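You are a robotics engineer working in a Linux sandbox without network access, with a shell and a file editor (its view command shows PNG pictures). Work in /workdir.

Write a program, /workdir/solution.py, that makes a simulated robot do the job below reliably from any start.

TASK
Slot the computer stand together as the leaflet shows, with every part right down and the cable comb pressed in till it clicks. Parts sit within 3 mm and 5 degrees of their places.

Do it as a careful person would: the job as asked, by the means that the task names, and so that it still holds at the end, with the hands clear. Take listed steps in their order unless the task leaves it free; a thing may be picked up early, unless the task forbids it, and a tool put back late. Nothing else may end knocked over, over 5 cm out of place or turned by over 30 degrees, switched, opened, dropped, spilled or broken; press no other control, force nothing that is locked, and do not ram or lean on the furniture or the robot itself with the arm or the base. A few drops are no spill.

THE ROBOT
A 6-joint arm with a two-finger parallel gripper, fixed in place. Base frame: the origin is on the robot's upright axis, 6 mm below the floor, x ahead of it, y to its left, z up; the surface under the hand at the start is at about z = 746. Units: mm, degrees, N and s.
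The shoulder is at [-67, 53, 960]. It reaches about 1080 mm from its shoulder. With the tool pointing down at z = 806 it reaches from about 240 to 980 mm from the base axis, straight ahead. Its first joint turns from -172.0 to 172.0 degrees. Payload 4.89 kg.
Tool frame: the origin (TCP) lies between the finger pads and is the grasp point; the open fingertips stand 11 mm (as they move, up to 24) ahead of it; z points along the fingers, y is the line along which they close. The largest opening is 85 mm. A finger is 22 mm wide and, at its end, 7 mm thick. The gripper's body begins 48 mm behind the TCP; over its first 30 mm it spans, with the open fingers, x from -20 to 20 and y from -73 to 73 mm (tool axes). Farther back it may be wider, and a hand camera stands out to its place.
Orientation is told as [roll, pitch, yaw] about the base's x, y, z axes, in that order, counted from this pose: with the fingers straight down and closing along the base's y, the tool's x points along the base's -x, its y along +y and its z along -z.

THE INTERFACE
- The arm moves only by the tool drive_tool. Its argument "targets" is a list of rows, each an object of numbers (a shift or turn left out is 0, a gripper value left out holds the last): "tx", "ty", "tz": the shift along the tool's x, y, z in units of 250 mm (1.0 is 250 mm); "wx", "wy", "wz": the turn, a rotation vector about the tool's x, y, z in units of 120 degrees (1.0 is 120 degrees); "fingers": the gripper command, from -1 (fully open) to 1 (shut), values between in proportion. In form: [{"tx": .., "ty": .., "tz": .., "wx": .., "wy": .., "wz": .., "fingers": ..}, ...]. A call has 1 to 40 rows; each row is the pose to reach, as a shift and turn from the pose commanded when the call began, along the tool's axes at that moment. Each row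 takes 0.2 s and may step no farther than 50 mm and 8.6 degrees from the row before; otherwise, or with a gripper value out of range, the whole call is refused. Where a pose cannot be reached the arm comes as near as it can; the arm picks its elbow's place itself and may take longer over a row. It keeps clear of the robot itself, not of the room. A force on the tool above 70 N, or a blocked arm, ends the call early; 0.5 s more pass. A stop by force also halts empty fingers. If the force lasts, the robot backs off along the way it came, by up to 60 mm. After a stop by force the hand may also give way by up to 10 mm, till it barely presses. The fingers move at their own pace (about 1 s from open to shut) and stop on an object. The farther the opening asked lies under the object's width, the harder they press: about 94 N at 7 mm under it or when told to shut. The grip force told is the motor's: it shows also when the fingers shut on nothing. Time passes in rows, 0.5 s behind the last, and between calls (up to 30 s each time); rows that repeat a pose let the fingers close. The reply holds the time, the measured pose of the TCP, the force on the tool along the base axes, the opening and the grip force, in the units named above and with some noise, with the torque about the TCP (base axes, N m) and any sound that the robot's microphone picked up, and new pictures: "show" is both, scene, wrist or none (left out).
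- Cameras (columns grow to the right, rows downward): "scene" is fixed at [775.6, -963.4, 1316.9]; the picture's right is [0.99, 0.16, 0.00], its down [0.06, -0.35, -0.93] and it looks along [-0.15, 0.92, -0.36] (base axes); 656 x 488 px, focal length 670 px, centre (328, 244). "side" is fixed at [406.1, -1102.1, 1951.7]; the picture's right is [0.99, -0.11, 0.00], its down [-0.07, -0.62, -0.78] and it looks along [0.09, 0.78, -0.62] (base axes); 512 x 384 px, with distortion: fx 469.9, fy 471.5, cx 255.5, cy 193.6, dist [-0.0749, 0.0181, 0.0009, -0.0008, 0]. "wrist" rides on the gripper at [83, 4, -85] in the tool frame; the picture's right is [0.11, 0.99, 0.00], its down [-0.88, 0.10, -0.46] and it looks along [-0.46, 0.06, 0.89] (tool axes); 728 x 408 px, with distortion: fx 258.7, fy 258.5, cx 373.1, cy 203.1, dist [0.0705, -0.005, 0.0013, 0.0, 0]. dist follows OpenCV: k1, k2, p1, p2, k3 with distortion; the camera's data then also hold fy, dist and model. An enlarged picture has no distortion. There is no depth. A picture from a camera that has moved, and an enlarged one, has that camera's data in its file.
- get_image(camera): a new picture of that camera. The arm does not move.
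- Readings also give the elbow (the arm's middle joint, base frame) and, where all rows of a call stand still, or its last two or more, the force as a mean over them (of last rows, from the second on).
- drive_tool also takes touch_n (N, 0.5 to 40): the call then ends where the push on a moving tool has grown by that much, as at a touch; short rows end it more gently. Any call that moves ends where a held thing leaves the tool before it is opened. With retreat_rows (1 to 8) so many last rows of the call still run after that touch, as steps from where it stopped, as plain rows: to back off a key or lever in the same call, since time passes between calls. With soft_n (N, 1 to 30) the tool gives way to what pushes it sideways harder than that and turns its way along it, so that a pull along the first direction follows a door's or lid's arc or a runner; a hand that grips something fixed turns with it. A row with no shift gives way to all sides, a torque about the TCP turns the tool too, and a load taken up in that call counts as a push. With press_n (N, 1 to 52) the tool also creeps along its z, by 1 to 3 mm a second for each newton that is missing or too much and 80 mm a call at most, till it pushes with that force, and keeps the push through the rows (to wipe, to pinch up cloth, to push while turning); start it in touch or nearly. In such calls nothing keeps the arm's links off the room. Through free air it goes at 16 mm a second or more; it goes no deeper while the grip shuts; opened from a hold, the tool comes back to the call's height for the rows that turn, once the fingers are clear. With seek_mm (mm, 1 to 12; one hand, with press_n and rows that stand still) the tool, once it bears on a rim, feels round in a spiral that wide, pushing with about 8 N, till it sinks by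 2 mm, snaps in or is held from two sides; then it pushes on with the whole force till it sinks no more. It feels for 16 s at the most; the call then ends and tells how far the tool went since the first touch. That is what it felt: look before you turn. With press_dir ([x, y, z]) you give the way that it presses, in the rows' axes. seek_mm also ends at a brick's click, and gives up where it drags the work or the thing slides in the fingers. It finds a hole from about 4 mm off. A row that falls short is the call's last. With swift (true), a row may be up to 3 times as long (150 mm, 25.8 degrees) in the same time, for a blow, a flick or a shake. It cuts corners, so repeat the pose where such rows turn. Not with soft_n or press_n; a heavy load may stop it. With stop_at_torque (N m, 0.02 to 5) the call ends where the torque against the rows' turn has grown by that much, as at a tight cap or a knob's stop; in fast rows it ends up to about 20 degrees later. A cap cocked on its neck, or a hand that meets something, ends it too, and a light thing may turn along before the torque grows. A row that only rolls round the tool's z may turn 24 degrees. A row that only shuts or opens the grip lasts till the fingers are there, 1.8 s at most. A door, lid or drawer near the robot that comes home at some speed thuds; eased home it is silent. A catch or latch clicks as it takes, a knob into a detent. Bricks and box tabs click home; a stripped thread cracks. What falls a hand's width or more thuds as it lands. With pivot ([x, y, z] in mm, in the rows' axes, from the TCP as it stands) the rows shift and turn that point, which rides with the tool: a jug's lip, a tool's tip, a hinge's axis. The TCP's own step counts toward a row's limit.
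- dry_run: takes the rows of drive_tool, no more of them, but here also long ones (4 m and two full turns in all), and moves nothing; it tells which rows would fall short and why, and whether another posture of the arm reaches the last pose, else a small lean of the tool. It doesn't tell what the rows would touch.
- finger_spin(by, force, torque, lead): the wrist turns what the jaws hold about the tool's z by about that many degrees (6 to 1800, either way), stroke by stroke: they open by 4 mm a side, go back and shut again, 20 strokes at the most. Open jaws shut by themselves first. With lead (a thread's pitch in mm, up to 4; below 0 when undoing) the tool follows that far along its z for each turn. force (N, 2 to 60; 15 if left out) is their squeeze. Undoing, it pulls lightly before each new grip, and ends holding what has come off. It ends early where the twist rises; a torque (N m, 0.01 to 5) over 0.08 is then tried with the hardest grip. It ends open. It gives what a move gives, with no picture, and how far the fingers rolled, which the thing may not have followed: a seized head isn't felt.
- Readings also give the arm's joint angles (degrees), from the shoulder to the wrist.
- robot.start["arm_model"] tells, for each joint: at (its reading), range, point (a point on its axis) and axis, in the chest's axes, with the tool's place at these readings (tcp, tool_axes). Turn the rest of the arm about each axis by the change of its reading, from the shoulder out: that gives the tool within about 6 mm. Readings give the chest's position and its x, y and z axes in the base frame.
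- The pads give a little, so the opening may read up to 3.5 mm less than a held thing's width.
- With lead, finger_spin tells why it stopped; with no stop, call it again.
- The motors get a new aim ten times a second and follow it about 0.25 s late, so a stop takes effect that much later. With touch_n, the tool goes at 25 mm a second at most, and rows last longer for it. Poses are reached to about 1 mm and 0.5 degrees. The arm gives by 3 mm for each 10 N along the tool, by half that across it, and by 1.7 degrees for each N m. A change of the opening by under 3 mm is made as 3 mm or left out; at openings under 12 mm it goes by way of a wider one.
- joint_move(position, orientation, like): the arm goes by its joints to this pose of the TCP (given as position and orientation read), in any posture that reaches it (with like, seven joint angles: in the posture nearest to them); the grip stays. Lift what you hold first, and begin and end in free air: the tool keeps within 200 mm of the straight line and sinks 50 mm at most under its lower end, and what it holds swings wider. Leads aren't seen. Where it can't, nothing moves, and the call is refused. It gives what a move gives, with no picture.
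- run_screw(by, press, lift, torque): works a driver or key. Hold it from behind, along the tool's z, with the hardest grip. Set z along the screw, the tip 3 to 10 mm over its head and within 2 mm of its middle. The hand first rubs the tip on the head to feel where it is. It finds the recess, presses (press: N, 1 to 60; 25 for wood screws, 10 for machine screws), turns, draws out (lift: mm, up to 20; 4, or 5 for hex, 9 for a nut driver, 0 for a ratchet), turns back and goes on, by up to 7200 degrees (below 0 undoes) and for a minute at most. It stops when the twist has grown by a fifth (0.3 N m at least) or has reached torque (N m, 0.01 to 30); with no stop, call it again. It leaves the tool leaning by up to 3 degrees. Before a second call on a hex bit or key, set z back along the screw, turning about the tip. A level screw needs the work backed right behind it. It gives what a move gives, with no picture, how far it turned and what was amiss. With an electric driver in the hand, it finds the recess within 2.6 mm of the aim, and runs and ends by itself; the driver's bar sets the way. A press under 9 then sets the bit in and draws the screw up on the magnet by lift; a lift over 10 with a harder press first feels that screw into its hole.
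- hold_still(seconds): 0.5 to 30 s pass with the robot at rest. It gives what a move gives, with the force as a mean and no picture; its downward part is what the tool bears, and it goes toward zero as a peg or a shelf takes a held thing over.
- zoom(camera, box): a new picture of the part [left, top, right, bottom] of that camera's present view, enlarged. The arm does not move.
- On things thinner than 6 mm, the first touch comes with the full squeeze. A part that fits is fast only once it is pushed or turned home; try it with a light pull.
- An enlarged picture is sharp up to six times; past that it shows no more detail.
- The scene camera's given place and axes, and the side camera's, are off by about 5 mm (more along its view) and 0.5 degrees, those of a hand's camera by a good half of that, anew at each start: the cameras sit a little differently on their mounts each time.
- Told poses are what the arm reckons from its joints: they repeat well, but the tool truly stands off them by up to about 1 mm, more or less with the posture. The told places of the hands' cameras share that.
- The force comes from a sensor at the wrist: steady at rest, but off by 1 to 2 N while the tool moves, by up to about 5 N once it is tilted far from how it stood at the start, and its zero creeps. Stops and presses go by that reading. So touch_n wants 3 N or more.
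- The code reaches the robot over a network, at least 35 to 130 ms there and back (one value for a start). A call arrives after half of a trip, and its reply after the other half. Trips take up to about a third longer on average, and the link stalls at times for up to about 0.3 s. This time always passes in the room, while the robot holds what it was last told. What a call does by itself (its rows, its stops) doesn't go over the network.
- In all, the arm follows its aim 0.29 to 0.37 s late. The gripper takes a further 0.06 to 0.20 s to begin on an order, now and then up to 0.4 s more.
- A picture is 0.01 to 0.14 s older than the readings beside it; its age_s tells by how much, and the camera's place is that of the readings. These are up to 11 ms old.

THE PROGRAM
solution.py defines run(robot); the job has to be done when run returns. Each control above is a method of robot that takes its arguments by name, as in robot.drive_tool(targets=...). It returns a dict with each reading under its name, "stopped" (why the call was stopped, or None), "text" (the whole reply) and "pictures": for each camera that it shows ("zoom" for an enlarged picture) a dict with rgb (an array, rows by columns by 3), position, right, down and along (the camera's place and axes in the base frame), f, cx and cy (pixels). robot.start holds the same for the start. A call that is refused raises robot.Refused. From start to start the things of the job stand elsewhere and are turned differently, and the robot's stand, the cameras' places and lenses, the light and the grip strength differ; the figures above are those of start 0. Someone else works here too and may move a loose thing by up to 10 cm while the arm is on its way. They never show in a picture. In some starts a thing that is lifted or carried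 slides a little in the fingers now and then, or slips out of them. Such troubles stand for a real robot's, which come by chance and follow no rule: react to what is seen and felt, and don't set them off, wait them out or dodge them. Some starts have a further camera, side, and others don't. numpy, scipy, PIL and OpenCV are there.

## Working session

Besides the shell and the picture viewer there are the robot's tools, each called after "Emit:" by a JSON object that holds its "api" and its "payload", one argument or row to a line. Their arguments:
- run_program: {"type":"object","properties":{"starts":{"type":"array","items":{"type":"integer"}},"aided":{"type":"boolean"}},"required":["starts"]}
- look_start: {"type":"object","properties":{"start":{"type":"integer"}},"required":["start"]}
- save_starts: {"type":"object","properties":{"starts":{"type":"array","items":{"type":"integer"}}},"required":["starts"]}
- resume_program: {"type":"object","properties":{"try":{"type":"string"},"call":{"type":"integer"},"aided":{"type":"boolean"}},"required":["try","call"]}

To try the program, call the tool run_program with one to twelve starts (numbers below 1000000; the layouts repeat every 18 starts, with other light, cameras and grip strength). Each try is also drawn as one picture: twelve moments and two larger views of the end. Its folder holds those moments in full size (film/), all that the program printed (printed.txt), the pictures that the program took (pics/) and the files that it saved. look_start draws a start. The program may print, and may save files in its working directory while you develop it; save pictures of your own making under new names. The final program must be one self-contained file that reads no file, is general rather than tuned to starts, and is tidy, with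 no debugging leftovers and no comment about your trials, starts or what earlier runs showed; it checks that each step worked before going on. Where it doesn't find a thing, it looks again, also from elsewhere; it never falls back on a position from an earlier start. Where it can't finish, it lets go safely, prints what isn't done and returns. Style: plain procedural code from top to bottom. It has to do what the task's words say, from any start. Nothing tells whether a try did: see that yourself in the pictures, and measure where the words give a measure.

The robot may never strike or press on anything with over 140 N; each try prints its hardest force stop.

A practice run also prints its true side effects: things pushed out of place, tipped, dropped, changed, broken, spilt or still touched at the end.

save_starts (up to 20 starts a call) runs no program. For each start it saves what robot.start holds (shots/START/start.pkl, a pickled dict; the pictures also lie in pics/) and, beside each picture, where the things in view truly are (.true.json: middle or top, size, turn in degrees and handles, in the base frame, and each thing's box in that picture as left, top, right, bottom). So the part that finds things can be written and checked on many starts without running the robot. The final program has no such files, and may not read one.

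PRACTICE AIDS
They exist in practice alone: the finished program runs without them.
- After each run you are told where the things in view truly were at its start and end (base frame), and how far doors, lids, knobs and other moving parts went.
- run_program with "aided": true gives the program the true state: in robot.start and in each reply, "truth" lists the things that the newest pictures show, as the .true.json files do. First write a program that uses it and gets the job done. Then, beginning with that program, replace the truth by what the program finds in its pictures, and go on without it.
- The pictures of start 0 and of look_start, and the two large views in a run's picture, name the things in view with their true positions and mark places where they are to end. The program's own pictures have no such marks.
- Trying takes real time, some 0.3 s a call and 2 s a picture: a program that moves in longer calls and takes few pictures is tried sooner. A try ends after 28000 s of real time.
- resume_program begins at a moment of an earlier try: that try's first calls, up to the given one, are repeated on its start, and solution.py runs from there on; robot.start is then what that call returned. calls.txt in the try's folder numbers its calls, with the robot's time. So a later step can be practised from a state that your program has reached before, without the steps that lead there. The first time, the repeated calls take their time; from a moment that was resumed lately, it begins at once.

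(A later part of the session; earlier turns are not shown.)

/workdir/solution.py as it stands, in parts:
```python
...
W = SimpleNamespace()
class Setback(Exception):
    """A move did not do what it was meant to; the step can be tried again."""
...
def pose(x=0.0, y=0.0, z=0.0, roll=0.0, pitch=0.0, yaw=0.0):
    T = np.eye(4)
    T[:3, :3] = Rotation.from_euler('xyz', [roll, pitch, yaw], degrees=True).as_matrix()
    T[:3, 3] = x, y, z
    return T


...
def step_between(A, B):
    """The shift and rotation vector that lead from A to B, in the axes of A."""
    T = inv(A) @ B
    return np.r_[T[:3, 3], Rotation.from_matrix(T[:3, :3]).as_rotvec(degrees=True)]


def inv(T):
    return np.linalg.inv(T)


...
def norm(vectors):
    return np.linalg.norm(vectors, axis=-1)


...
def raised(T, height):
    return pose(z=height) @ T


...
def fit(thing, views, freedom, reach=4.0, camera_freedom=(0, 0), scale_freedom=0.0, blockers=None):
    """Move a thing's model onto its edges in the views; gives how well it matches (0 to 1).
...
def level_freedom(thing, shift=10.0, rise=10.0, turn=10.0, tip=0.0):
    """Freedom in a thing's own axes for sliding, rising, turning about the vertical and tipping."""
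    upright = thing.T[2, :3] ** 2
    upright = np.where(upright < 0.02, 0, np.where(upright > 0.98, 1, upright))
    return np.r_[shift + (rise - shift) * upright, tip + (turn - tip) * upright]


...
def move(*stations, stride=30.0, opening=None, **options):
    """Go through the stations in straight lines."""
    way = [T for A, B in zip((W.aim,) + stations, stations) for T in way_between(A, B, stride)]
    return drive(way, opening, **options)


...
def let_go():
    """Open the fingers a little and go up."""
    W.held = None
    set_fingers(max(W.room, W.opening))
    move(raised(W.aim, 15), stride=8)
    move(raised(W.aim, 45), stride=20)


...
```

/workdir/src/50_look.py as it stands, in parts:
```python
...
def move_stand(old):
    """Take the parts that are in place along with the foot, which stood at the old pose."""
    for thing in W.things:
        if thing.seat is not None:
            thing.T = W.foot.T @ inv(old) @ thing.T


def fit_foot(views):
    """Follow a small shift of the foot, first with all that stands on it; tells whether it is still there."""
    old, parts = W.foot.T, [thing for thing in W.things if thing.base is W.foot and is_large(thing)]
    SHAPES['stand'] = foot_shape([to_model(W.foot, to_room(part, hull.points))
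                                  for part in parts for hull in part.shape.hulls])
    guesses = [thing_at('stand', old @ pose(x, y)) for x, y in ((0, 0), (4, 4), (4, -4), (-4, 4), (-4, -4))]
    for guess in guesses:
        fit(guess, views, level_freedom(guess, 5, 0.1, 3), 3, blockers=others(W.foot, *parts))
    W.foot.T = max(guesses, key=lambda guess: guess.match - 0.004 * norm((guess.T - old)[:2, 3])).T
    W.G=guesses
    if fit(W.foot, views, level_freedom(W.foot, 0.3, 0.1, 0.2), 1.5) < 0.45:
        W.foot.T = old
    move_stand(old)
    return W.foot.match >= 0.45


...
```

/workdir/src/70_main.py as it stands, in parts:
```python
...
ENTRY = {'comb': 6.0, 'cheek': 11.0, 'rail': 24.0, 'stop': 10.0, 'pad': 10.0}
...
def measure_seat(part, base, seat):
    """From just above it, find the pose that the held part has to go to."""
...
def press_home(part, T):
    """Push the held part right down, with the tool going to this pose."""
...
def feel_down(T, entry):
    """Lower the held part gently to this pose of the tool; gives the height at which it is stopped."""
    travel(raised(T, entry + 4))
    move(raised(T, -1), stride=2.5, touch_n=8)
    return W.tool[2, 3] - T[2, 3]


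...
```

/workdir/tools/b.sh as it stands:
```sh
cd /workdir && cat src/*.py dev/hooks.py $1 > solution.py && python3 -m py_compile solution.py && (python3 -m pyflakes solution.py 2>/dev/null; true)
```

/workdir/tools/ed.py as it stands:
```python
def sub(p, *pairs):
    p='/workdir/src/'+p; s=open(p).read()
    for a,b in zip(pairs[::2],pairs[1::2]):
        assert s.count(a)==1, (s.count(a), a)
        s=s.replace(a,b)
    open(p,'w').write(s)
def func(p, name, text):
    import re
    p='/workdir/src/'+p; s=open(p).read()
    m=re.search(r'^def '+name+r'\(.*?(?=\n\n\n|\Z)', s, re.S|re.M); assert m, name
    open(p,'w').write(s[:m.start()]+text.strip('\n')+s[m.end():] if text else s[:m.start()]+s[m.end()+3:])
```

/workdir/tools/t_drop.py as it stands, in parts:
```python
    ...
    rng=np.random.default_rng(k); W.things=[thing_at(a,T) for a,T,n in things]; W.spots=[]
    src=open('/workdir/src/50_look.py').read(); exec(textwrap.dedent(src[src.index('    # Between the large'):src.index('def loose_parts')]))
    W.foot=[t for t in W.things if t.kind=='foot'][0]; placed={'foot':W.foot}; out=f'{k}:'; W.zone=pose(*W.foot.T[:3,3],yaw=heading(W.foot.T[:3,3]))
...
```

```bash
cd /workdir && cat src/70_main.py; cat dev/hooks.py dev/drop.py
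```

```text
# ---------------------------------------------------------------- putting together

# How far each part goes in from where it first meets its seat.
ENTRY = {'comb': 6.0, 'cheek': 11.0, 'rail': 24.0, 'stop': 10.0, 'pad': 10.0}


def rail_seat(y):
    return 0, y, NOTCH_FLOOR + 16 + SLOPE * y


# The leaflet's steps: the part, its kind, what it goes on, and its place on that, to the left or right.
STEPS = [
    ('cable comb', 'comb', 'foot', (0, SOCKET_Y, -SOCKET_DEPTH)),
    ('first cheek', 'cheek', 'foot', (CHEEK_X, 0, 0)),
    ('second cheek', 'cheek', 'foot', (CHEEK_X, 0, 0)),
    ('middle rail', 'rail', 'foot', rail_seat(0)),
    ('front rail', 'rail', 'foot', rail_seat(-NOTCH_X)),
    ('rear rail', 'rail', 'foot', rail_seat(NOTCH_X)),
    ('first stop', 'stop', 'front rail', (PEG_X, 0, 0)),
    ('second stop', 'stop', 'front rail', (PEG_X, 0, 0)),
    ('first pad', 'pad', 'rear rail', (PEG_X, 0, 0)),
    ('second pad', 'pad', 'rear rail', (PEG_X, 0, 0)),
]


def free_seats(kind, base, place):
    """The poses on the base that are still open to a part. A cheek has its low end to the front."""
    x, y, z = np.multiply(place, W.scale)
    seats = [pose(side, y, z, yaw=turn) for side in {x, -x} for turn in ((90,) if kind == 'cheek' else (0, 180))]
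    taken = [thing.seat for thing in W.things if thing.base is base]
    return [seat for seat in seats if all(norm((seat - other)[:3, 3]) > 1 for other in taken)]


def clicked():
    return bool(W.sounds) and W.sounds[-1] != 'pop'


def refit(thing, views, freedom):
    """Fit a part that is in place again, if it shows well enough."""
    old = thing.T
    if fit(thing, views, freedom, 3) < 0.55:
        thing.T = old


def measure_seat(part, base, seat):
    """From just above it, find the pose that the held part has to go to."""
    bearers = [thing for thing in W.things if thing.kind == 'cheek'] if part.kind == 'rail' else [base]
    for last in (False, True):
        travel(raised(base.T @ seat @ inv(W.grip), ENTRY[part.kind] + 25))
        eye, blockers = (W.tool @ W.mount)[:3, 3], W.things + [hand_at(W.tool, W.opening)]
        points = [to_room(thing, thing.shape.points[edges_in_sight(thing, eye, [b for b in blockers if b is not thing])])
                  for thing in bearers]
        views = [wide_view()] + zoomed_views(np.concatenate(points), 2.2, 3 if is_large(part) else 2)
        if fit_foot(views) or last:
            break
        find_foot_again()
    measure_grip(part, base.T @ seat)
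    if part.kind != 'rail':
        if base is not W.foot:
            refit(base, views, (2, 1, 0.3, 0, 0, 0.3))
        return base.T @ seat
    # A rail goes where the notches of the two cheeks are, a hair away from their higher walls.
    for cheek in bearers:
        refit(cheek, views, (0.1, 0.05, 0, 1, 0, 0.05))
    goal = base.T @ seat
    notches = [apply(inv(goal) @ cheek.T, (seat[1, 3] - 0.2, 0, seat[2, 3] - 16)) for cheek in bearers]
    return goal @ pose(*np.mean(notches, axis=0)[:2], yaw=wrap(2 * heading(notches[0] - notches[1])) / 2)


def push(T, limit, home):
    """Push down harder and harder, till home(height over T) holds or the force is at its limit; then ease off.

    The aim gives way to any side force, so that the push stays straight.
    """
    start = W.aim
    for _ in range(16):
        force, height = W.force - W.tare, W.tool[2, 3] - T[2, 3]
        if force[2] > limit - 4 or force[2] > 15 and home(height) or height < -4:
            break
        if move(pose(*0.1 * force[:2], -min(5, (limit - force[2]) / 2.8)) @ W.aim, stride=2.6):
            break
    move(raised(start, W.tool[2, 3] - 1 - start[2, 3]), stride=4)
    return home(height)


def press_home(part, T):
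    """Push the held part right down, with the tool going to this pose."""
    if 180 - lean_of(T) > 30:
        return push(T, 15, lambda height: True)
    if part.kind == 'comb':
        return push(T, 60, lambda height: clicked())
    for x, y in ((0, 0), (1, 0.7), (-1, -0.7), (-1.5, 0.7), (1.5, -0.7)):
        beside = pose(*part.T[:2, :2] @ (x, y)) @ T
        move(raised(beside, W.aim[2, 3] - T[2, 3]))
        if push(T, 42, lambda height: height < 0.8) or W.tool[2, 3] - T[2, 3] < 2.6:
            return True
    return False


def feel_down(T, entry):
    """Lower the held part gently to this pose of the tool; gives the height at which it is stopped."""
    travel(raised(T, entry + 4))
    move(raised(T, -1), stride=2.5, touch_n=8)
    return W.tool[2, 3] - T[2, 3]


def insert(part, base, seat):
    """Bring the held part to its seat, feel for the opening and push the part in."""
    goal, entry, tries = measure_seat(part, base, seat), ENTRY[part.kind] * W.scale, []
    for x, y in ((0, 0), (0, 1.2), (0, -1.2), (1.5, 0), (-1.5, 0), (0, 3), (0, -3), (3.5, 0), (-3.5, 0)):
        T = goal @ pose(x, y) @ inv(W.grip)
        tries.append((feel_down(T, entry), T))
        if tries[-1][0] < entry - 3.5:
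            break
        move(raised(W.aim, 6))
    else:
        height, T = min(tries, key=lambda entry: entry[0])
        if height > entry - 0.8:
            move(raised(W.aim, 20))
            raise Setback('it did not go into its seat')
        feel_down(T, entry)
    press_home(part, T)
    part.base, part.seat = base, seat
    let_go()


def align(views, thing):
    """Shift the views from one place so that they show this thing just where it is known to be."""
    seen = thing_at(thing.kind, thing.T)
    if fit(seen, views, level_freedom(seen, 1, 0, 0.3), 3, blockers=others(thing)) > 0.45:
        for view in views:
            view.told = thing.T @ inv(seen.T) @ view.told


def offset_of(part):
    """How far a part that has been put in is off its seat: along and about its own axes."""
    sides = look_at(part, 50)
    if not fit_foot(sum(sides, [])):
        find_foot_again()
        sides = look_at(part, 50)
    for views in sides:
        align(views, part.base)
    goal = part.base.T @ part.seat
    guesses = [thing_at(part.kind, T) for T in (goal, part.T, raised(goal, 4), raised(goal, 9))]
    freedom = (3, 3, 6, 3 * (part.kind == 'cheek'), 3 * is_large(part), 3)
    matches = [fit(guess, sum(sides, []), freedom, 4, blockers=others(part)) for guess in guesses]
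    part.T = guesses[np.argmax(matches - 0.01 * np.arange(len(guesses)))].T
    if max(matches) < 0.55:
        lose(part)
        raise Setback('it did not stay in its seat')
    return step_between(goal, part.T)


def too_high(part, off):
    return off[2] + abs(np.radians(off[4])) * (CHEEK_X if part.kind == 'rail' else 60) > 1.7


def askew(part, off):
    return norm(off[:2]) > (1.3 if is_large(part) else 2) or abs(off[3]) > 1.1


def press_on(part, off):
    """Press a part down with the shut fingertips: a rail near each cheek, at its higher end first."""
    goal, top = part.base.T @ part.seat, part.shape.skin[:, 2].max() * W.scale
    for x in np.copysign(80, off[4]) * np.array([-1, 1]) if part.kind == 'rail' else [0]:
        poses = [goal @ pose(x * W.scale, 0, top + fingertip(0), yaw=yaw) @ FINGERS_DOWN for yaw in (0, 180)]
        T = min(poses, key=lambda T: crowding(part, T, [0], part.base) + abs(posture(T).last) / 100)
        if crowding(part, T, [0]) < np.inf:
            travel(raised(T, 30), 0)
            move(T, stride=3, touch_n=5)
            push(T, 64 if part.kind == 'comb' else 42, lambda height: part.kind == 'comb' and clicked())
            move(raised(W.aim, 40), stride=15)


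def straighten(part, off):
    """Take hold of a part again, draw it to its place while bearing down on the foot, and push it home."""
    goal = part.base.T @ part.seat
    part.T = goal @ from_step(off * [1, 1, 1, 0, part.kind == 'rail', 0])
    grasp = plan(part, [goal], 25, part.base)
    if not grasp:
        raise Setback('there is no way to take hold of it')
    T, W.room = goal @ grasp.G, grasp.opening
    travel(raised(part.T @ grasp.G, 45), grasp.opening)
    close_on(part, grasp)
    move(raised(W.aim, -5), stride=2.6)
    for _ in range(3):
        if norm((W.force - W.tare)[:2]) < 12:
            move(pose(*(T - W.tool)[:2, 3]) @ W.aim, stride=1)
    press_home(part, T)
    let_go()


def install(name, kind, base, place, part=None):
    """Do one step, or go on with a part that is in already, until the part is seen to sit right."""
    seats, trouble, corrections = free_seats(kind, base, place), 'it does not sit right', 0
    for _ in range(12):
        try:
            if part is None or all(thing is not part for thing in W.things) or not (W.held or part.base):
                part = fetch(kind, plain=name == 'middle rail')
                grasp = plan(part, [base.T @ seat for seat in seats], 56 if kind == 'cheek' else 31, base)
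                if not grasp:
                    turn_up(part)
                    continue
                pick(part, grasp)
            if W.held:
                insert(part, base, seats[grasp.index])
            off = offset_of(part)
            if is_near(part) and (corrections >= 2 or not (too_high(part, off) or askew(part, off))):
                return part
            corrections += 1
            if kind == 'cheek' or kind != 'comb' and (corrections % 2 == 0 or not too_high(part, off)):
                straighten(part, off)
            else:
                press_on(part, off)
        except Setback as setback:
            trouble = str(setback)
            put_aside() if W.held else let_go()
    raise GiveUp(trouble)


def is_near(part):
    off = step_between(part.base.T @ part.seat, part.T)
    return norm(off[:3]) < 2.7 and norm(off[3:]) < 4 and (part.kind != 'comb' or clicked())


def withdraw():
    """Put down what is held, and take the hand up and away."""
    if W.held:
        put_aside()
    place = W.aim[:2, 3] * min(1, 650 / norm(W.aim[:2, 3]))
    travel(pose(*place, W.table + 320, yaw=yaw_of(W.aim)) @ FINGERS_DOWN)


def run(robot):
    begin(robot)
    placed, name = {}, 'foot'
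    try:
        find_foot()
        calibrate()
        take_stock()
        placed['foot'] = W.foot
        for name, kind, base, place in STEPS:
            placed[name] = install(name, kind, placed[base], place)
        for name, kind, base, place in STEPS[3:6]:
            placed[name] = install(name, kind, placed[base], place, placed.pop(name))
        print('The stand is together.')
    except (Setback, GiveUp, robot.Refused) as trouble:
        print(f'Stopped at the {name}: {trouble}.')
        print('Not done:', ', '.join(step[0] for step in STEPS if step[0] not in placed))
    try:
        withdraw()
    except (Setback, robot.Refused) as trouble:
        print(f'The hand could not withdraw: {trouble}.')


# ======== development hooks (not part of the final program)
import pickle, time, traceback
LOG = []
NAMES = {'stand foot':'foot','side cheek':'cheek','slotted rail':'rail','plain rail':'rail','front stop':'stop','rest pad':'pad','cable comb':'comb','cheek rack':'rack','computer stand leaflet':'leaflet'}
def dbg(*a):
    with np.printoptions(precision=1, suppress=True, linewidth=200):
        print(getattr(getattr(W,'robot',None),'n',0), *[round(float(x),2) if isinstance(x,(float,np.floating)) else x for x in a], file=open('dbg.txt','a'))
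def snapshot():
    ix=lambda t: next((i for i,u in enumerate(W.things) if u is t),None)
    return dict(scale=W.scale, table=W.table, err=dict(W.camera_error), things=[(t.kind,t.T.copy(),dict(seat=t.seat,base=ix(t.base),holes=t.holes,score=t.score)) for t in W.things], grip=W.grip, held=ix(W.held), aim=W.aim, spots=list(W.spots), sounds=list(W.sounds), zone=W.zone, lost=LOST[0])
class Spy:
    def __init__(s, robot):
        s._r = robot; s.start = robot.start; s.Refused = robot.Refused; s.truth = robot.start.get('truth'); s.n = 0; s.npic=0; s.busy=0
        s.file=open('log.pkl','wb'); pickle.dump(robot.start,s.file)
    def __getattr__(s, name):
        def call(**kw):
            t=time.time(); r = getattr(s._r, name)(**kw); s.n += 1; s.busy+=time.time()-t
            if r.get('truth') is not None: s.truth = r['truth']
            for k, c in r.get('pictures', {}).items():
                s.npic+=1
                pickle.dump(dict(pic=dict(c, rgb=cv2.imencode('.png', c['rgb'])[1]), camera=kw.get('camera'), tool=W.tool, opening=W.opening, truth=r.get('truth'), tag='/'.join(STACK), n=s.n, state=snapshot()), s.file); s.file.flush()
            if 'position' in r:
                s.clock=r['clock']
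                known=('clock','position','orientation','wrist_','mean force','gripper_width','grip_force','joint','elbow','chest')
                extra=[l[:170] for l in r['text'].split('\n') if not l.startswith(known)]
                opts={k:v for k,v in kw.items() if k!='targets'}
                print(s.n, r['clock'], STACK[-1:], len(kw.get('targets',[])), opts, r['position'], r['orientation'], 'F', r['wrist_force'], r['wrist_torque'], 'w', r['gripper_width'], r['grip_force'], 'j7', r['joint angles'][6], extra, file=open('moves.txt','a'))
            return r
        return call
def true_things(truth):
    out=[]
    for t in truth or []:
        if t['name'] in NAMES:
            k=NAMES[t['name']]; th=thing_at(k,None); th.name=t['name']; th.tilt=t['tilt']
            th.T=pose(*t['centre'],yaw=t['yaw']+(90 if k in('cheek','leaflet') else 0))@pose(*(-th.shape.middle*scale_of(th)))
            out.append(th)
    return out
def say(t):
    if isinstance(t,np.ndarray) and t.shape==(4,4): return f'<{t[0,3]:.0f},{t[1,3]:.0f},{t[2,3]:.1f}>'
    if isinstance(t,np.ndarray): return np.array2string(t,precision=1,suppress_small=True)
    if hasattr(t,'G'): return f'grasp at {say(t.G)} w{t.width:.0f} o{t.opening:.0f} tw{t.twist} #{t.index}'
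    if hasattr(t,'kind'):
        m=middle_of(t); s=f'{t.kind}({m[0]:.0f},{m[1]:.0f},{m[2]:.0f} l{lean_of(t.T):.0f} s{t.score:.2f} m{t.match:.2f}'+(f' h{t.holes:.2f} e{t.ends:.2f}' if t.shape.radius>50 else '')
        c=[middle_of(u)-m for u in true_things(getattr(W.robot,'truth',None)) if u.kind==t.kind]
        return s+(' true%+.0f%+.0f%+.0f'%tuple(min(c,key=norm)) if c else '')+')'
    if isinstance(t,(list,tuple)): return '' if t and hasattr(t[0],'rgb') else '['+' '.join(say(u) for u in t[:4])+']'
    if isinstance(t,(float,np.floating)): return f'{t:.1f}'
    return '' if callable(t) else str(t)
STACK=[]; LOST=[None]; _lose=lose
def lose(part):
    _lose(part); LOST[0]=(part.kind,W.lost_at)
def spy_on(name, args=1, after=None):
    f=globals().get(name)
    if f is None: return
    def g(*a,**k):
        STACK.append(name); t=time.process_time()
        try: r=f(*a,**k)
        except (Setback,GiveUp) as e:
            if not hasattr(e,'told'): e.told=1; dbg('  '*len(STACK)+'!!', name, type(e).__name__, e)
            raise
        finally: STACK.pop()
        t=time.process_time()-t
        if args is not None: dbg('  '*len(STACK)+name, *[say(x) for x in a[:args]], *(['->',say(r)] if r is not None else []), *([after(*a)] if after else []), *([f'{t:.0f}s'] if t>3 else []))
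        return r
    globals()[name]=g
def hook_all():
    spy_on('find_foot',0,lambda:say(W.things)+f' s{W.scale:.3f}'); spy_on('calibrate',0,lambda:say(W.foot)+f' s{W.scale:.3f} '+say(step_between(np.eye(4),W.camera_error['wrist'])))
    spy_on('take_stock',0,lambda:' '.join(say(t) for t in W.things))
    spy_on('measure_grip',1,lambda p,g:say(inv(W.grip)[:3,3])); spy_on('fit_foot',0,lambda v:say(W.foot))
    spy_on('push',2,lambda T,*a:f'height {W.tool[2,3]-T[2,3]:.1f}')
    for n in 'measure plan still_there offset_of refit likeliest turn_up nudge roll_over straighten press_on install lose set_down'.split(): spy_on(n)
    for n in 'find_foot_again withdraw'.split(): spy_on(n,0)
    spy_on('feel_down',0)
    for n in 'pick insert measure_seat close_on let_go fetch recover survey second_views'.split(): spy_on(n,None)
_run = run
def run(robot):
    t0=time.time(); spy=Spy(robot); hook_all()
    try: _run(spy)
    except Exception: dbg(traceback.format_exc()); raise
    finally:
        dbg('real', time.time()-t0, 'robot', spy.busy, 'cpu', time.process_time(), 'pics', spy.npic, 'clock', spy.__dict__.get('clock'))


# ======== development: let parts fall on the way, to practise the recovery
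import os
_rng=np.random.default_rng(int(os.getcwd().split('start')[-1])); _drive=drive; _travel=travel; _pick=pick; DROP=SimpleNamespace(armed=False,on=False,n={})
CHANCE=dict(comb=0.2,cheek=0.6,rail=0.7,stop=0.5,pad=0.5)
def pick(part,way):
    _pick(part,way); k=sum(t.base is not None for t in W.things)
    DROP.armed=_rng.uniform()<CHANCE[part.kind] and k not in DROP.n; DROP.n[k]=1
def drive(way,opening=None,**o):
    if DROP.armed and W.held and len(way)>8 and not o:
        DROP.armed=False
        far=[k for k,T in enumerate(way) if norm(T[:2,3]-way[0][:2,3])>20 and norm(T[:2,3]-way[-1][:2,3])>20] or [3]
        k=_rng.choice(far); part=W.held; _drive(way[:k]); W.held=None; _drive([way[k]],W.opening+14); part.T=W.tool@W.grip; lose(part)
        W.held=None; dbg('!! INJECTED',part.kind); raise Setback('dropped')
    return _drive(way,opening,**o)
```

```bash
cd /workdir && cat tools/ed.py tools/t_foot.py tools/rep.sh; ls runs | tail -8; df -h . | tail -1
```

```text
def sub(p, *pairs):
    p='/workdir/src/'+p; s=open(p).read()
    for a,b in zip(pairs[::2],pairs[1::2]):
        assert s.count(a)==1, (s.count(a), a)
        s=s.replace(a,b)
    open(p,'w').write(s)
def func(p, name, text):
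    import re
    p='/workdir/src/'+p; s=open(p).read()
    m=re.search(r'^def '+name+r'\(.*?(?=\n\n\n|\Z)', s, re.S|re.M); assert m, name
    open(p,'w').write(s[:m.start()]+text.strip('\n')+s[m.end():] if text else s[:m.start()]+s[m.end()+3:])
exec(open('/workdir/tools/off.py').read())
from itertools import groupby
for run in sys.argv[1:]:
    L=load(run); out=[]; E=[]
    for tag,g in groupby(L,key=lambda e:e['tag']):
        g=list(g)
        if not (tag.endswith('measure_seat') or tag.endswith('offset_of')): continue
        g=g[:6]; views=[V(e) for e in g]; tr=[t for e in g for t in e['truth'] or [] if t['name']=='stand foot'][-1]['centre']
        r=[]
        for new in (1,):
          for sh in (0,3,6):
            restore(g[-1]); W.foot.shape=SHAPES['foot']; old=W.foot.T; W.foot.T=old@pose(sh,-sh); move_stand(old)
            if new: fit_foot(views)
            else: fit(W.foot, views, level_freedom(W.foot, rise=0.1), 7)
            r+=[norm((middle_of(W.foot)-tr)[:2]),W.foot.match]
        E.append(r)
        if max(r[::2])>3 or min(r[1::2])<0.5: print(g[-1]['n'],tag[-12:],np.array(r),np.array([g.match for g in W.G]))
    E=np.array(E); print(run,'rms',np.sqrt((E[:,::2]**2).mean(0)),'max',E[:,::2].max(0),'minmatch',E[:,1::2].min(0),flush=True)
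# short report of a run number
for d in /workdir/runs/$1_start${2:-*}; do echo "== ${d##*/}"; python3 - $d <<'P'
import sys,re
out=''
for l in open(sys.argv[1]+'/dbg.txt'):
    w=l.split()
    if len(w)<2: continue
    n,k=w[0],w[1]
    if k=='calibrate': out+=re.search(r'm0\.\d+',l).group()+' '+re.search(r' s[01]\.\d{3}',l).group()+' |'
    elif k=='measure' and 'False' in l: out+=f' notthere@{n}:{w[2].split("(")[0]}'
    elif k=='feel_down': out+=f' f{w[3]}'
    elif k=='push': out+=(' p' if 'True' in l else ' P!')+l.split('height ')[1].split()[0]
    elif k=='offset_of':
        v=[float(x) for x in l.split('[')[-1].split(']')[0].split()]
        if max(map(abs,v))>1.15: out+=f' off@{n}'+str(v).replace(' ','')
    elif k=='measure_grip': pass
    elif k=='install': out+=f' {w[2][0]}{w[3][0]}@{n}|'
    elif k in('straighten','press_on','turn_up','find_foot_again'): out+=f' {k.upper()}@{n}'
    elif k=='!!': out+=f' !!{n} '+' '.join(w[2:])+';'
    elif k=='real': out+=' '+' '.join(x.split('.')[0] for x in w[1:])
    elif 'Error' in l or 'File ' in l: out+='\n'+l.strip()
out=re.sub(r"( !!\d+ ([^;]*);)( !!\d+ \2;)+",r"\1(rep)",out).replace(" Setback","");out=re.sub(r" f-?[01]\.\d p-?[01]\.\d","",out);print(out[:1300])
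P
done
035_start20
036_start20
037_start1
037_start15
037_start16
037_start2
037_start4
037_start6
/dev/vda        252G  8.1G   74G  10% /
```

```bash
cd /workdir && python3 - <<'E'
exec(open('tools/ed.py').read())
sub('50_look.py', '''    W.foot.T = max(guesses, key=lambda guess: guess.match - 0.004 * norm((guess.T - old)[:2, 3])).T
    W.G=guesses
    if fit(W.foot, views, level_freedom(W.foot, 0.3, 0.1, 0.2), 1.5) < 0.45:
        W.foot.T = old
    move_stand(old)
    return W.foot.match >= 0.45
''','''    stand = max(guesses, key=lambda guess: guess.match - 0.004 * norm((guess.T - old)[:2, 3]))
    W.foot.T = stand.T
    there = fit(W.foot, views, level_freedom(W.foot, 0.3, 0.1, 0.2), 1.5) > 0.45 and stand.match > 0.37
    W.foot.T = W.foot.T if there else old
    move_stand(old)
    return there
''')
func('70_main.py','insert','''
def insert(part, base, seat):
    """Bring the held part to its seat, feel for the opening and push the part in.

    After a first miss, the seat and the grip are measured again.
    """
    entry, tries = ENTRY[part.kind] * W.scale, []
    for x, y in ((0, 0), (0, 0), (0, 1.2), (0, -1.2), (1.5, 0), (-1.5, 0), (0, 3), (0, -3), (3.5, 0), (-3.5, 0)):
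        if len(tries) < 2:
            goal = measure_seat(part, base, seat)
        T = goal @ pose(x, y) @ inv(W.grip)
        tries.append((feel_down(T, entry), T))
        if tries[-1][0] < entry - 3.5:
            break
        move(raised(W.aim, 6))
    else:
        height, T = min(tries[1:], key=lambda attempt: attempt[0])
        if height > entry - 0.8:
            move(raised(W.aim, 20))
            raise Setback('it did not go into its seat')
        feel_down(T, entry)
    press_home(part, T)
    part.base, part.seat = base, seat
    let_go()
''')
sub('70_main.py','''        raise Setback('it did not stay in its seat')
    return step_between(goal, part.T)
''','''        raise Setback('it did not stay in its seat')
    # Nothing can sit lower than its seat.
    part.T = raised(part.T, max(0, goal[2, 3] - part.T[2, 3]))
    return step_between(goal, part.T)
''')
E
sh tools/b.sh; wc -l solution.py
```

```text
1802 solution.py
```

Emit:
{"api": "run_program", "payload": {
  "starts": [101,102,103,104,105,106,107,108,109],
  "aided": false
}}

```text
start 101: the program ran to its end; ended at 1505 s after 1089 calls; force stops 0; side effects: none; picture: runs/038_start101/film.png
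truly, at the start (base frame, mm): stand foot middle [746.0, 285.0, 745.0], turned 34.0 degrees; side cheek middle [484.0, 622.0, 799.0], turned -54.0 degrees; side cheek middle [512.0, 582.0, 799.0], turned -54.0 degrees; slotted rail middle [929.0, 13.0, 757.0], turned -133.0 degrees; plain rail middle [861.0, 46.0, 757.0], turned -135.0 degrees; slotted rail middle [815.0, 112.0, 757.0], turned -137.0 degrees; front stop middle [474.0, 376.0, 756.0], turned -125.0 degrees; front stop middle [576.0, 494.0, 762.0], turned 126.0 degrees; rest pad middle [771.0, 705.0, 748.0], turned -158.0 degrees; rest pad middle [541.0, 542.0, 753.0], turned 126.0 degrees; cable comb middle [705.0, 507.0, 747.0], turned 66.0 degrees; cheek rack middle [533.0, 554.0, 745.0], turned -54.0 degrees
truly, at the end (base frame, mm): stand foot middle [748.0, 284.0, 745.0], turned 35.0 degrees; side cheek middle [672.0, 231.0, 800.0], turned 35.0 degrees; side cheek middle [826.0, 337.0, 800.0], turned 35.0 degrees; slotted rail middle [711.0, 340.0, 842.0], turned 35.0 degrees; plain rail middle [749.0, 284.0, 821.0], turned -145.0 degrees; slotted rail middle [787.0, 229.0, 798.0], turned -145.0 degrees; front stop middle [742.0, 198.0, 819.0], turned -145.0 degrees; front stop middle [831.0, 259.0, 820.0], turned -145.0 degrees; rest pad middle [667.0, 309.0, 855.0], turned -145.0 degrees; rest pad middle [756.0, 371.0, 855.0], turned 35.0 degrees; cable comb middle [767.0, 255.0, 756.0], turned 34.0 degrees; cheek rack middle [533.0, 554.0, 745.0], turned -54.0 degrees
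The stand is together.

start 102: the program ran to its end; ended at 825 s after 606 calls; force stops 0; side effects: none; picture: runs/038_start102/film.png
truly, at the start (base frame, mm): stand foot middle [579.0, 300.0, 754.0], turned 35.0 degrees; side cheek middle [333.0, 598.0, 808.0], turned -23.0 degrees; side cheek middle [378.0, 578.0, 808.0], turned -23.0 degrees; slotted rail middle [821.0, 62.0, 765.0], turned -151.0 degrees; plain rail middle [790.0, 100.0, 765.0], turned 26.0 degrees; slotted rail middle [741.0, 174.0, 765.0], turned 24.0 degrees; front stop middle [264.0, 413.0, 765.0], turned -115.0 degrees; front stop middle [479.0, 536.0, 771.0], turned 157.0 degrees; rest pad middle [373.0, 311.0, 756.0], turned 85.0 degrees; rest pad middle [424.0, 559.0, 762.0], turned 157.0 degrees; cable comb middle [513.0, 645.0, 771.0], turned 85.0 degrees; rail board middle [781.0, 123.0, 749.0], turned -61.0 degrees
truly, at the end (base frame, mm): stand foot middle [579.0, 300.0, 754.0], turned 35.0 degrees; side cheek middle [500.0, 245.0, 809.0], turned 35.0 degrees; side cheek middle [654.0, 353.0, 809.0], turned 35.0 degrees; slotted rail middle [541.0, 356.0, 859.0], turned -145.0 degrees; plain rail middle [576.0, 298.0, 830.0], turned 35.0 degrees; slotted rail middle [616.0, 244.0, 807.0], turned 35.0 degrees; front stop middle [264.0, 413.0, 765.0], turned -115.0 degrees; front stop middle [479.0, 536.0, 771.0], turned 157.0 degrees; rest pad middle [373.0, 311.0, 756.0], turned 85.0 degrees; rest pad middle [424.0, 559.0, 762.0], turned 157.0 degrees; cable comb middle [599.0, 272.0, 765.0], turned 35.0 degrees; cheek rack middle [410.0, 565.0, 753.0], turned -23.0 degrees; computer stand leaflet middle [812.0, 552.0, 878.0], turned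 -38.0 degrees
Stopped at the rear rail: it does not sit right.
Not done: rear rail, first stop, second stop, first pad, second pad

start 103: the program ran to its end; ended at 828 s after 551 calls; force stops 0; side effects: none; picture: runs/038_start103/film.png
truly, at the start (base frame, mm): stand foot middle [613.0, 393.0, 746.0], turned -32.0 degrees; side cheek middle [341.0, 666.0, 804.0], turned -40.0 degrees; side cheek middle [382.0, 632.0, 804.0], turned -40.0 degrees; slotted rail middle [730.0, 75.0, 757.0], turned 35.0 degrees; plain rail middle [693.0, 160.0, 757.0], turned -137.0 degrees; slotted rail middle [766.0, 41.0, 757.0], turned -148.0 degrees; front stop middle [343.0, 782.0, 758.0], turned 106.0 degrees; front stop middle [473.0, 558.0, 764.0], turned 140.0 degrees; rest pad middle [464.0, 293.0, 748.0], turned -86.0 degrees; rest pad middle [423.0, 598.0, 755.0], turned 138.0 degrees; cable comb middle [453.0, 435.0, 746.0], turned 140.0 degrees; cheek rack middle [411.0, 609.0, 745.0], turned -40.0 degrees
truly, at the end (base frame, mm): stand foot middle [613.0, 393.0, 746.0], turned -32.0 degrees; side cheek middle [699.0, 339.0, 805.0], turned -32.0 degrees; side cheek middle [526.0, 446.0, 805.0], turned -32.0 degrees; slotted rail middle [575.0, 331.0, 801.0], turned 148.0 degrees; plain rail middle [612.0, 392.0, 826.0], turned 148.0 degrees; slotted rail middle [651.0, 454.0, 851.0], turned 148.0 degrees; front stop middle [524.0, 362.0, 825.0], turned -32.0 degrees; front stop middle [624.0, 300.0, 825.0], turned 148.0 degrees; rest pad middle [700.0, 423.0, 865.0], turned 149.0 degrees; rest pad middle [601.0, 485.0, 865.0], turned 148.0 degrees; cable comb middle [593.0, 361.0, 758.0], turned 149.0 degrees; rail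 board middle [731.0, 99.0, 741.0], turned -54.0 degrees; computer stand leaflet middle [822.0, 568.0, 869.0], turned -56.0 degrees
The stand is together.

start 104: the program ran to its end; ended at 1442 s after 837 calls; force stops 0; side effects: none; picture: runs/038_start104/film.png
truly, at the start (base frame, mm): stand foot middle [470.0, 475.0, 750.0], turned -36.0 degrees; side cheek middle [100.0, 623.0, 809.0], turned -36.0 degrees; side cheek middle [143.0, 591.0, 809.0], turned -36.0 degrees; slotted rail middle [692.0, 229.0, 762.0], turned -134.0 degrees; plain rail middle [755.0, 180.0, 762.0], turned -122.0 degrees; slotted rail middle [654.0, 262.0, 762.0], turned -128.0 degrees; front stop middle [237.0, 384.0, 763.0], turned 164.0 degrees; front stop middle [239.0, 522.0, 769.0], turned 144.0 degrees; rest pad middle [273.0, 683.0, 753.0], turned -145.0 degrees; rest pad middle [187.0, 560.0, 759.0], turned 144.0 degrees; cable comb middle [539.0, 605.0, 751.0], turned 144.0 degrees; cheek rack middle [174.0, 569.0, 750.0], turned -36.0 degrees; door lever middle [-388.0, 501.0, 1022.0], turned to -0.0 degrees (shut 0.0, open 40.0)
truly, at the end (base frame, mm): stand foot middle [467.0, 477.0, 750.0], turned -37.0 degrees; side cheek middle [549.0, 417.0, 810.0], turned -37.0 degrees; side cheek middle [386.0, 538.0, 810.0], turned -37.0 degrees; slotted rail middle [511.0, 536.0, 856.0], turned -37.0 degrees; plain rail middle [468.0, 478.0, 831.0], turned 143.0 degrees; slotted rail middle [424.0, 420.0, 806.0], turned -37.0 degrees; front stop middle [377.0, 455.0, 830.0], turned 143.0 degrees; front stop middle [472.0, 384.0, 830.0], turned -37.0 degrees; rest pad middle [273.0, 683.0, 753.0], turned -145.0 degrees; rest pad middle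 [559.0, 501.0, 870.0], turned -37.0 degrees; cable comb middle [445.0, 447.0, 763.0], turned 143.0 degrees; cheek rack middle [174.0, 569.0, 750.0], turned -36.0 degrees
truly, parts that move: door lever turns from 0 (shut) to 40 (open) degrees: -0 at the start, -0 to -0 on the way, -0 at the end
Stopped at the second pad: it was not found.
Not done: second pad

start 105: the program ran to its end; ended at 699 s after 494 calls; force stops 0; side effects: none; picture: runs/038_start105/film.png
truly, at the start (base frame, mm): stand foot middle [688.0, 379.0, 749.0], turned -43.0 degrees; side cheek middle [392.0, 641.0, 808.0], turned -44.0 degrees; side cheek middle [431.0, 603.0, 808.0], turned -44.0 degrees; slotted rail middle [816.0, 120.0, 761.0], turned 44.0 degrees; plain rail middle [787.0, 165.0, 761.0], turned -140.0 degrees; slotted rail middle [871.0, 113.0, 761.0], turned -137.0 degrees; front stop middle [494.0, 337.0, 761.0], turned 109.0 degrees; front stop middle [517.0, 521.0, 768.0], turned 136.0 degrees; rest pad middle [517.0, 274.0, 752.0], turned 153.0 degrees; rest pad middle [470.0, 566.0, 758.0], turned -45.0 degrees; cable comb middle [591.0, 372.0, 769.0], turned -119.0 degrees; rail board middle [832.0, 126.0, 744.0], turned -51.0 degrees
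truly, at the end (base frame, mm): stand foot middle [688.0, 379.0, 749.0], turned -43.0 degrees; side cheek middle [763.0, 309.0, 809.0], turned -43.0 degrees; side cheek middle [613.0, 449.0, 809.0], turned -43.0 degrees; slotted rail middle [638.0, 326.0, 805.0], turned 137.0 degrees; plain rail middle [688.0, 379.0, 830.0], turned 137.0 degrees; slotted rail middle [738.0, 433.0, 855.0], turned 137.0 degrees; front stop middle [681.0, 285.0, 829.0], turned -43.0 degrees; front stop middle [594.0, 366.0, 829.0], turned 137.0 degrees; rest pad middle [781.0, 392.0, 869.0], turned 137.0 degrees; rest pad middle [694.0, 473.0, 869.0], turned -43.0 degrees; cable comb middle [662.0, 352.0, 761.0], turned 137.0 degrees; cheek rack middle [458.0, 577.0, 748.0], turned -44.0 degrees
truly, parts that move: door lever turns from 0 (shut) to 40 (open) degrees: -0 at the start, -0 to -0 on the way, -0 at the end
The stand is together.

start 106: the program ran to its end; ended at 881 s after 607 calls; force stops 0; side effects: none; picture: runs/038_start106/film.png
truly, at the start (base frame, mm): stand foot middle [598.0, 379.0, 740.0], turned -53.0 degrees; side cheek middle [374.0, 692.0, 796.0], turned -75.0 degrees; side cheek middle [386.0, 642.0, 796.0], turned -75.0 degrees; slotted rail middle [725.0, 116.0, 751.0], turned -125.0 degrees; plain rail middle [772.0, 98.0, 751.0], turned -122.0 degrees; slotted rail middle [656.0, 145.0, 751.0], turned -139.0 degrees; front stop middle [329.0, 783.0, 751.0], turned 111.0 degrees; front stop middle [414.0, 535.0, 757.0], turned 105.0 degrees; rest pad middle [401.0, 399.0, 742.0], turned -120.0 degrees; rest pad middle [399.0, 593.0, 748.0], turned 105.0 degrees; cable comb middle [473.0, 608.0, 757.0], turned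 130.0 degrees; door lever middle [-205.0, 749.0, 1012.0], turned to -0.0 degrees (shut 0.0, open 40.0); cheek rack middle [395.0, 608.0, 739.0], turned -75.0 degrees
truly, at the end (base frame, mm): stand foot middle [599.0, 379.0, 740.0], turned -54.0 degrees; side cheek middle [656.0, 302.0, 797.0], turned -53.0 degrees; side cheek middle [542.0, 457.0, 797.0], turned -53.0 degrees; slotted rail middle [654.0, 420.0, 840.0], turned 127.0 degrees; plain rail middle [599.0, 379.0, 816.0], turned 127.0 degrees; slotted rail middle [544.0, 338.0, 793.0], turned 127.0 degrees; front stop middle [510.0, 383.0, 815.0], turned -53.0 degrees; front stop middle [577.0, 293.0, 815.0], turned -54.0 degrees; rest pad middle [687.0, 376.0, 853.0], turned 127.0 degrees; rest pad middle [621.0, 465.0, 853.0], turned -53.0 degrees; cable comb middle [570.0, 358.0, 751.0], turned -54.0 degrees; computer stand leaflet middle [833.0, 510.0, 864.0], turned -59.0 degrees; rail board middle [717.0, 116.0, 735.0], turned -40.0 degrees
truly, parts that move: door lever turns from 0 (shut) to 40 (open) degrees: -0 at the start, -0 to -0 on the way, -0 at the end
The stand is together.

start 107: the program ran to its end; ended at 1058 s after 691 calls; force stops 0; side effects: none; picture: runs/038_start107/film.png
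truly, at the start (base frame, mm): stand foot middle [572.0, 509.0, 756.0], turned 73.0 degrees; side cheek middle [338.0, 805.0, 808.0], turned -39.0 degrees; side cheek middle [375.0, 776.0, 808.0], turned -39.0 degrees; slotted rail middle [741.0, 249.0, 767.0], turned 37.0 degrees; plain rail middle [687.0, 326.0, 767.0], turned -149.0 degrees; slotted rail middle [777.0, 212.0, 767.0], turned -146.0 degrees; front stop middle [538.0, 684.0, 766.0], turned -149.0 degrees; front stop middle [455.0, 710.0, 772.0], turned 141.0 degrees; rest pad middle [316.0, 562.0, 758.0], turned 166.0 degrees; rest pad middle [411.0, 746.0, 764.0], turned 141.0 degrees; cable comb middle [517.0, 575.0, 773.0], turned 38.0 degrees
truly, at the end (base frame, mm): stand foot middle [572.0, 510.0, 756.0], turned 73.0 degrees; side cheek middle [546.0, 424.0, 808.0], turned 73.0 degrees; side cheek middle [598.0, 595.0, 808.0], turned 73.0 degrees; slotted rail middle [633.0, 491.0, 805.0], turned -107.0 degrees; plain rail middle [572.0, 509.0, 828.0], turned -107.0 degrees; slotted rail middle [511.0, 529.0, 848.0], turned -107.0 degrees; front stop middle [618.0, 442.0, 826.0], turned -107.0 degrees; front stop middle [648.0, 541.0, 826.0], turned -107.0 degrees; rest pad middle [526.0, 578.0, 861.0], turned 73.0 degrees; rest pad middle [496.0, 479.0, 861.0], turned 73.0 degrees; cable comb middle [604.0, 500.0, 767.0], turned 73.0 degrees; cheek rack middle [400.0, 755.0, 755.0], turned -39.0 degrees
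The stand is together.

start 108: the program ran to its end; ended at 646 s after 455 calls; force stops 0; side effects: none; picture: runs/038_start108/film.png
truly, at the start (base frame, mm): stand foot middle [674.0, 251.0, 755.0], turned -63.0 degrees; side cheek middle [429.0, 586.0, 813.0], turned -52.0 degrees; side cheek middle [462.0, 544.0, 813.0], turned -52.0 degrees; slotted rail middle [827.0, 33.0, 767.0], turned -140.0 degrees; plain rail middle [800.0, 88.0, 767.0], turned 39.0 degrees; slotted rail middle [881.0, -13.0, 767.0], turned -125.0 degrees; front stop middle [688.0, 537.0, 767.0], turned -115.0 degrees; front stop middle [533.0, 453.0, 773.0], turned -55.0 degrees; rest pad middle [371.0, 397.0, 757.0], turned -7.0 degrees; rest pad middle [494.0, 503.0, 764.0], turned 128.0 degrees; cable comb middle [705.0, 359.0, 774.0], turned 121.0 degrees; cheek rack middle [484.0, 515.0, 754.0], turned -52.0 degrees
truly, at the end (base frame, mm): stand foot middle [675.0, 252.0, 755.0], turned -63.0 degrees; side cheek middle [721.0, 163.0, 814.0], turned -63.0 degrees; side cheek middle [630.0, 341.0, 814.0], turned -63.0 degrees; slotted rail middle [612.0, 220.0, 810.0], turned 117.0 degrees; plain rail middle [675.0, 252.0, 834.0], turned -63.0 degrees; slotted rail middle [739.0, 284.0, 859.0], turned 117.0 degrees; front stop middle [586.0, 271.0, 833.0], turned -63.0 degrees; front stop middle [638.0, 168.0, 833.0], turned -63.0 degrees; rest pad middle [713.0, 336.0, 872.0], turned -63.0 degrees; rest pad middle [766.0, 233.0, 872.0], turned 117.0 degrees; cable comb middle [642.0, 235.0, 767.0], turned 117.0 degrees; rail board middle [844.0, 30.0, 750.0], turned -44.0 degrees; computer stand leaflet middle [920.0, 397.0, 878.0],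 turned -52.0 degrees
The stand is together.

start 109: the program ran to its end; ended at 716 s after 490 calls; force stops 0; side effects: none; picture: runs/038_start109/film.png
truly, at the start (base frame, mm): stand foot middle [603.0, 426.0, 739.0], turned -73.0 degrees; side cheek middle [380.0, 729.0, 794.0], turned -68.0 degrees; side cheek middle [399.0, 683.0, 794.0], turned -68.0 degrees; slotted rail middle [794.0, 149.0, 750.0], turned -152.0 degrees; plain rail middle [754.0, 209.0, 750.0], turned -157.0 degrees; slotted rail middle [758.0, 261.0, 750.0], turned 18.0 degrees; front stop middle [408.0, 401.0, 751.0], turned -12.0 degrees; front stop middle [440.0, 581.0, 757.0], turned 112.0 degrees; rest pad middle [576.0, 803.0, 742.0], turned -123.0 degrees; rest pad middle [418.0, 637.0, 748.0], turned 112.0 degrees; cable comb middle [609.0, 595.0, 741.0], turned -99.0 degrees
truly, at the end (base frame, mm): stand foot middle [604.0, 427.0, 739.0], turned -73.0 degrees; side cheek middle [576.0, 517.0, 795.0], turned -73.0 degrees; side cheek middle [632.0, 336.0, 795.0], turned -73.0 degrees; slotted rail middle [669.0, 447.0, 838.0], turned -73.0 degrees; plain rail middle [604.0, 427.0, 815.0], turned -73.0 degrees; slotted rail middle [539.0, 407.0, 792.0], turned 107.0 degrees; front stop middle [523.0, 459.0, 814.0], turned 107.0 degrees; front stop middle [555.0, 354.0, 814.0], turned 107.0 degrees; rest pad middle [685.0, 394.0, 851.0], turned -73.0 degrees; rest pad middle [652.0, 499.0, 851.0], turned 107.0 degrees; cable comb middle [570.0, 416.0, 751.0], turned -73.0 degrees; cheek rack middle [412.0, 651.0, 739.0], turned -68.0 degrees; rail board middle [775.0, 211.0, 735.0], turned -65.0 degrees
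The stand is together.
```

```bash
cd /workdir; sh tools/rep.sh 038
```

```text
== 038_start101
m0.93  s0.983 | cc@78| fc@118| sc@156| off@195[1.7,-0.2,0.4,-0.0,0.1,0.0] p0.5 STRAIGHTEN@210 mr@218| f4.7 p0.4 off@259[-2.1,-0.2,1.1,0.0,0.0,0.0] P!1.3 STRAIGHTEN@277 off@285[-0.5,0.1,1.3,0.0,0.0,0.0] fr@285| FIND_FOOT_AGAIN@322 f-0.7 p-7.2 !!346 offset_of it did not stay in its seat; f-0.9 p-7.4 !!410 offset_of it did not stay in its seat; f-1.2 p-7.6 !!474 offset_of it did not stay in its seat; f-1.5 p-7.5 !!538 offset_of it did not stay in its seat; f-1.3 p-7.9 !!603 offset_of it did not stay in its seat; f-1.3 p-8.3 FIND_FOOT_AGAIN@680 !!688 offset_of it did not stay in its seat; f5.7 p0.5 off@755[1.9,-0.3,0.3,-0.0,-0.0,0.1] p0.3 STRAIGHTEN@770 off@778[2.8,-0.2,0.0,-0.0,0.1,0.1] p0.2 STRAIGHTEN@793 off@801[1.7,-0.2,0.0,-0.0,0.1,0.1] rr@801| fs@833| ss@865| fp@897| sp@929| off@937[1.6,-0.3,1.1,-0.0,-0.1,0.1] P!1.2 STRAIGHTEN@954 off@962[2.0,-0.2,0.6,0.0,0.3,0.3] p0.9 STRAIGHTEN@977 off@985[1.5,-0.3,0.5,-0.0,0.2,0.2] mr@985| off@993[0.7,0.0,2.0,0.0,-0.4,0.3] P!0.9 PRESS_ON@1001 off@1009[1.3,0.0,1.4,-0.0,0.3,0.2] P!1.3 STRAIGHTEN@1026 fr@1034| off@1042[1.6,-0.5,-0.0,-0.0,-0.6,0.2] p-0.5 STRAIGHTEN@1057 off@1065[2.2,-0.1,-0.0,-0.0,-0.0,0.2] p-0.3 STRAIGHTEN@1080 off@1088[1.5,-0.0,-0.0,-0.0,-0.2,0.2] rr@1088| real 1438 robot 1161 cpu 181 pics 460 clock 1505
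== 038_start102
m0.92  s0.991 | cc@77| fc@115| sc@152| f4.9 p0.3 mr@192| f10.0 p0.3 off@234[2.2,0.4,0.2,-0.0,0.0,-0.0] p-0.2 STRAIGHTEN@247 off@255[2.5,0.2,0.7,-0.0,0.1,0.0] p0.3 STRAIGHTEN@269 off@277[2.2,0.3,0.1,0.0,0.0,-0.0] fr@277| f8.0 p-1.0 off@319[1.5,-0.1,7.8,-0.0,-0.1,0.1] P!8.0 P!8.2 PRESS_ON@335 off@343[1.5,-0.0,8.2,-0.0,-0.1,0.1] p-1.5 STRAIGHTEN@360 off@368[1.0,-0.0,7.7,0.0,-0.0,0.0] P!7.9 P!8.0 PRESS_ON@384 off@392[1.4,-0.1,7.4,0.0,-0.1,0.1] p-0.5 STRAIGHTEN@409 off@417[1.0,0.0,7.9,-0.0,-0.0,0.0] P!8.0 P!8.1 PRESS_ON@433 off@441[1.4,-0.2,7.2,0.0,-0.1,0.0] p-0.6 STRAIGHTEN@458 off@466[0.5,0.1,7.9,0.0,-0.0,0.0] P!8.0 P!8.0 PRESS_ON@482 off@490[1.1,-0.0,7.9,0.0,-0.0,0.1] p-0.9 STRAIGHTEN@507 off@515[1.2,0.1,7.6,0.0,-0.0,0.0] P!7.5 P!7.7 PRESS_ON@531 off@539[1.5,-0.1,7.1,0.0,-0.1,0.1] p0.0 STRAIGHTEN@556 off@564[0.3,0.1,7.4,0.0,-0.0,0.1] P!7.7 P!8.0 PRESS_ON@580 off@588[0.5,0.0,7.7,0.0,-0.0,0.2] p-0.2 STRAIGHTEN@605 !!605 install GiveUp it does not sit right; real 791 robot 641 cpu 67 pics 206 clock 825
== 038_start103
m0.89  s1.064 | TURN_UP@57 TURN_UP@78 f6.9 f6.7 cc@119| fc@158| !!173 measure_seat it slipped out of the fingers; sc@234| mr@273| fr@315| !!332 measure_seat it slipped out of the fingers; rr@395| fs@428| ss@462| fp@495| sp@526| mr@534| fr@542| rr@550| real 682 robot 480 cpu 100 pics 238 clock 828
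== 038_start104
m0.94  s1.072 | TURN_UP@68 f7.0 f6.9 cc@112| f8.7 FIND_FOOT_AGAIN@156 f9.3 f9.9 f9.0 f8.9 f9.5 f9.5 f13.1 f12.7 f13.1 f9.8 P!1.0 fc@212| f5.6 p0.5 sc@254| mr@295| f3.8 P!1.3 fr@338| !!355 measure_seat it slipped out of the fingers; TURN_UP@405 !!444 find_foot_again the foot was lost; f3.2 P!2.8 P!2.3 rr@504| fs@537| ss@568| notthere@594:pad notthere@599:pad notthere@625:pad notthere@629:pad notthere@655:pad notthere@659:pad notthere@663:pad fp@696| notthere@719:pad notthere@736:pad notthere@736:pad notthere@748:pad notthere@752:pad notthere@778:pad notthere@782:pad notthere@784:pad notthere@810:pad notthere@836:pad !!836 fetch GiveUp it was not found; real 1145 robot 856 cpu 196 pics 345 clock 1442
== 038_start105
m0.91  s1.076 | cc@78| fc@115| sc@154| mr@194| fr@235| off@276[0.9,0.2,2.2,0.0,-0.7,0.1] P!-0.1 P!-0.0 PRESS_ON@294 off@302[0.8,0.1,1.8,-0.0,-0.5,0.1] P!2.5 STRAIGHTEN@320 off@328[0.1,-0.0,2.1,0.0,-0.6,0.1] rr@328| fs@361| ss@392| f8.6 f8.5 f8.3 f-0.5 p-2.2 fp@437| f-1.1 p-2.9 sp@469| mr@477| fr@485| rr@493| real 626 robot 450 cpu 73 pics 207 clock 699
== 038_start106
m0.89  s1.013 | !!61 measure_seat it slipped out of the fingers; TURN_UP@103 TURN_UP@125 cc@155| fc@191| sc@230| f3.6 p-1.4 mr@271| fr@311| off@351[0.4,-0.0,1.2,-0.0,-0.6,0.3] P!0.7 P!0.6 PRESS_ON@368 off@376[0.4,-0.1,1.2,-0.0,-0.6,0.3] P!1.9 STRAIGHTEN@393 off@401[0.4,-0.2,1.6,-0.0,-0.4,0.2] rr@401| f9.0 f8.4 f8.6 f8.4 fs@451| ss@485| fp@518| sp@551| mr@559| fr@567| PRESS_ON@575 p0.7 STRAIGHTEN@598 rr@606| real 769 robot 588 cpu 87 pics 236 clock 881
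== 038_start107
m0.90  s0.942 | f2.3 cc@89| f3.9 p0.5 fc@130| f1.2 P!1.0 sc@171| f4.7 p0.4 off@212[-1.5,0.1,0.3,-0.0,-0.1,0.1] p0.6 STRAIGHTEN@227 mr@235| !!252 measure_seat it slipped out of the fingers; TURN_UP@306 f1.5 P!1.1 fr@350| !!368 measure_seat it slipped out of the fingers; TURN_UP@420 rr@463| fs@495| ss@526| !!539 measure_seat it slipped out of the fingers; TURN_UP@581 fp@612| sp@643| off@651[-1.3,-0.2,0.0,0.0,-0.2,-0.1] mr@651| fr@659| off@667[1.4,-0.0,0.0,-0.0,-0.1,-0.1] p-0.4 STRAIGHTEN@682 rr@690| real 894 robot 660 cpu 136 pics 279 clock 1058
== 038_start108
m0.90  s1.052 | cc@78| fc@116| sc@155| mr@195| fr@236| P!1.6 P!1.5 PRESS_ON@294 rr@302| fs@333| ss@365| fp@397| sp@430| mr@438| fr@446| rr@454| real 556 robot 407 cpu 67 pics 198 clock 646
== 038_start109
m0.90  s0.997 | cc@78| fc@116| sc@154| mr@194| fr@234| !!251 measure_seat it slipped out of the fingers; f2.0 p0.8 off@312[1.9,0.2,0.6,0.0,0.1,0.2] P!1.0 STRAIGHTEN@330 rr@338| fs@371| ss@402| fp@433| sp@465| mr@473| fr@481| rr@489| real 638 robot 454 cpu 84 pics 213 clock 715
```

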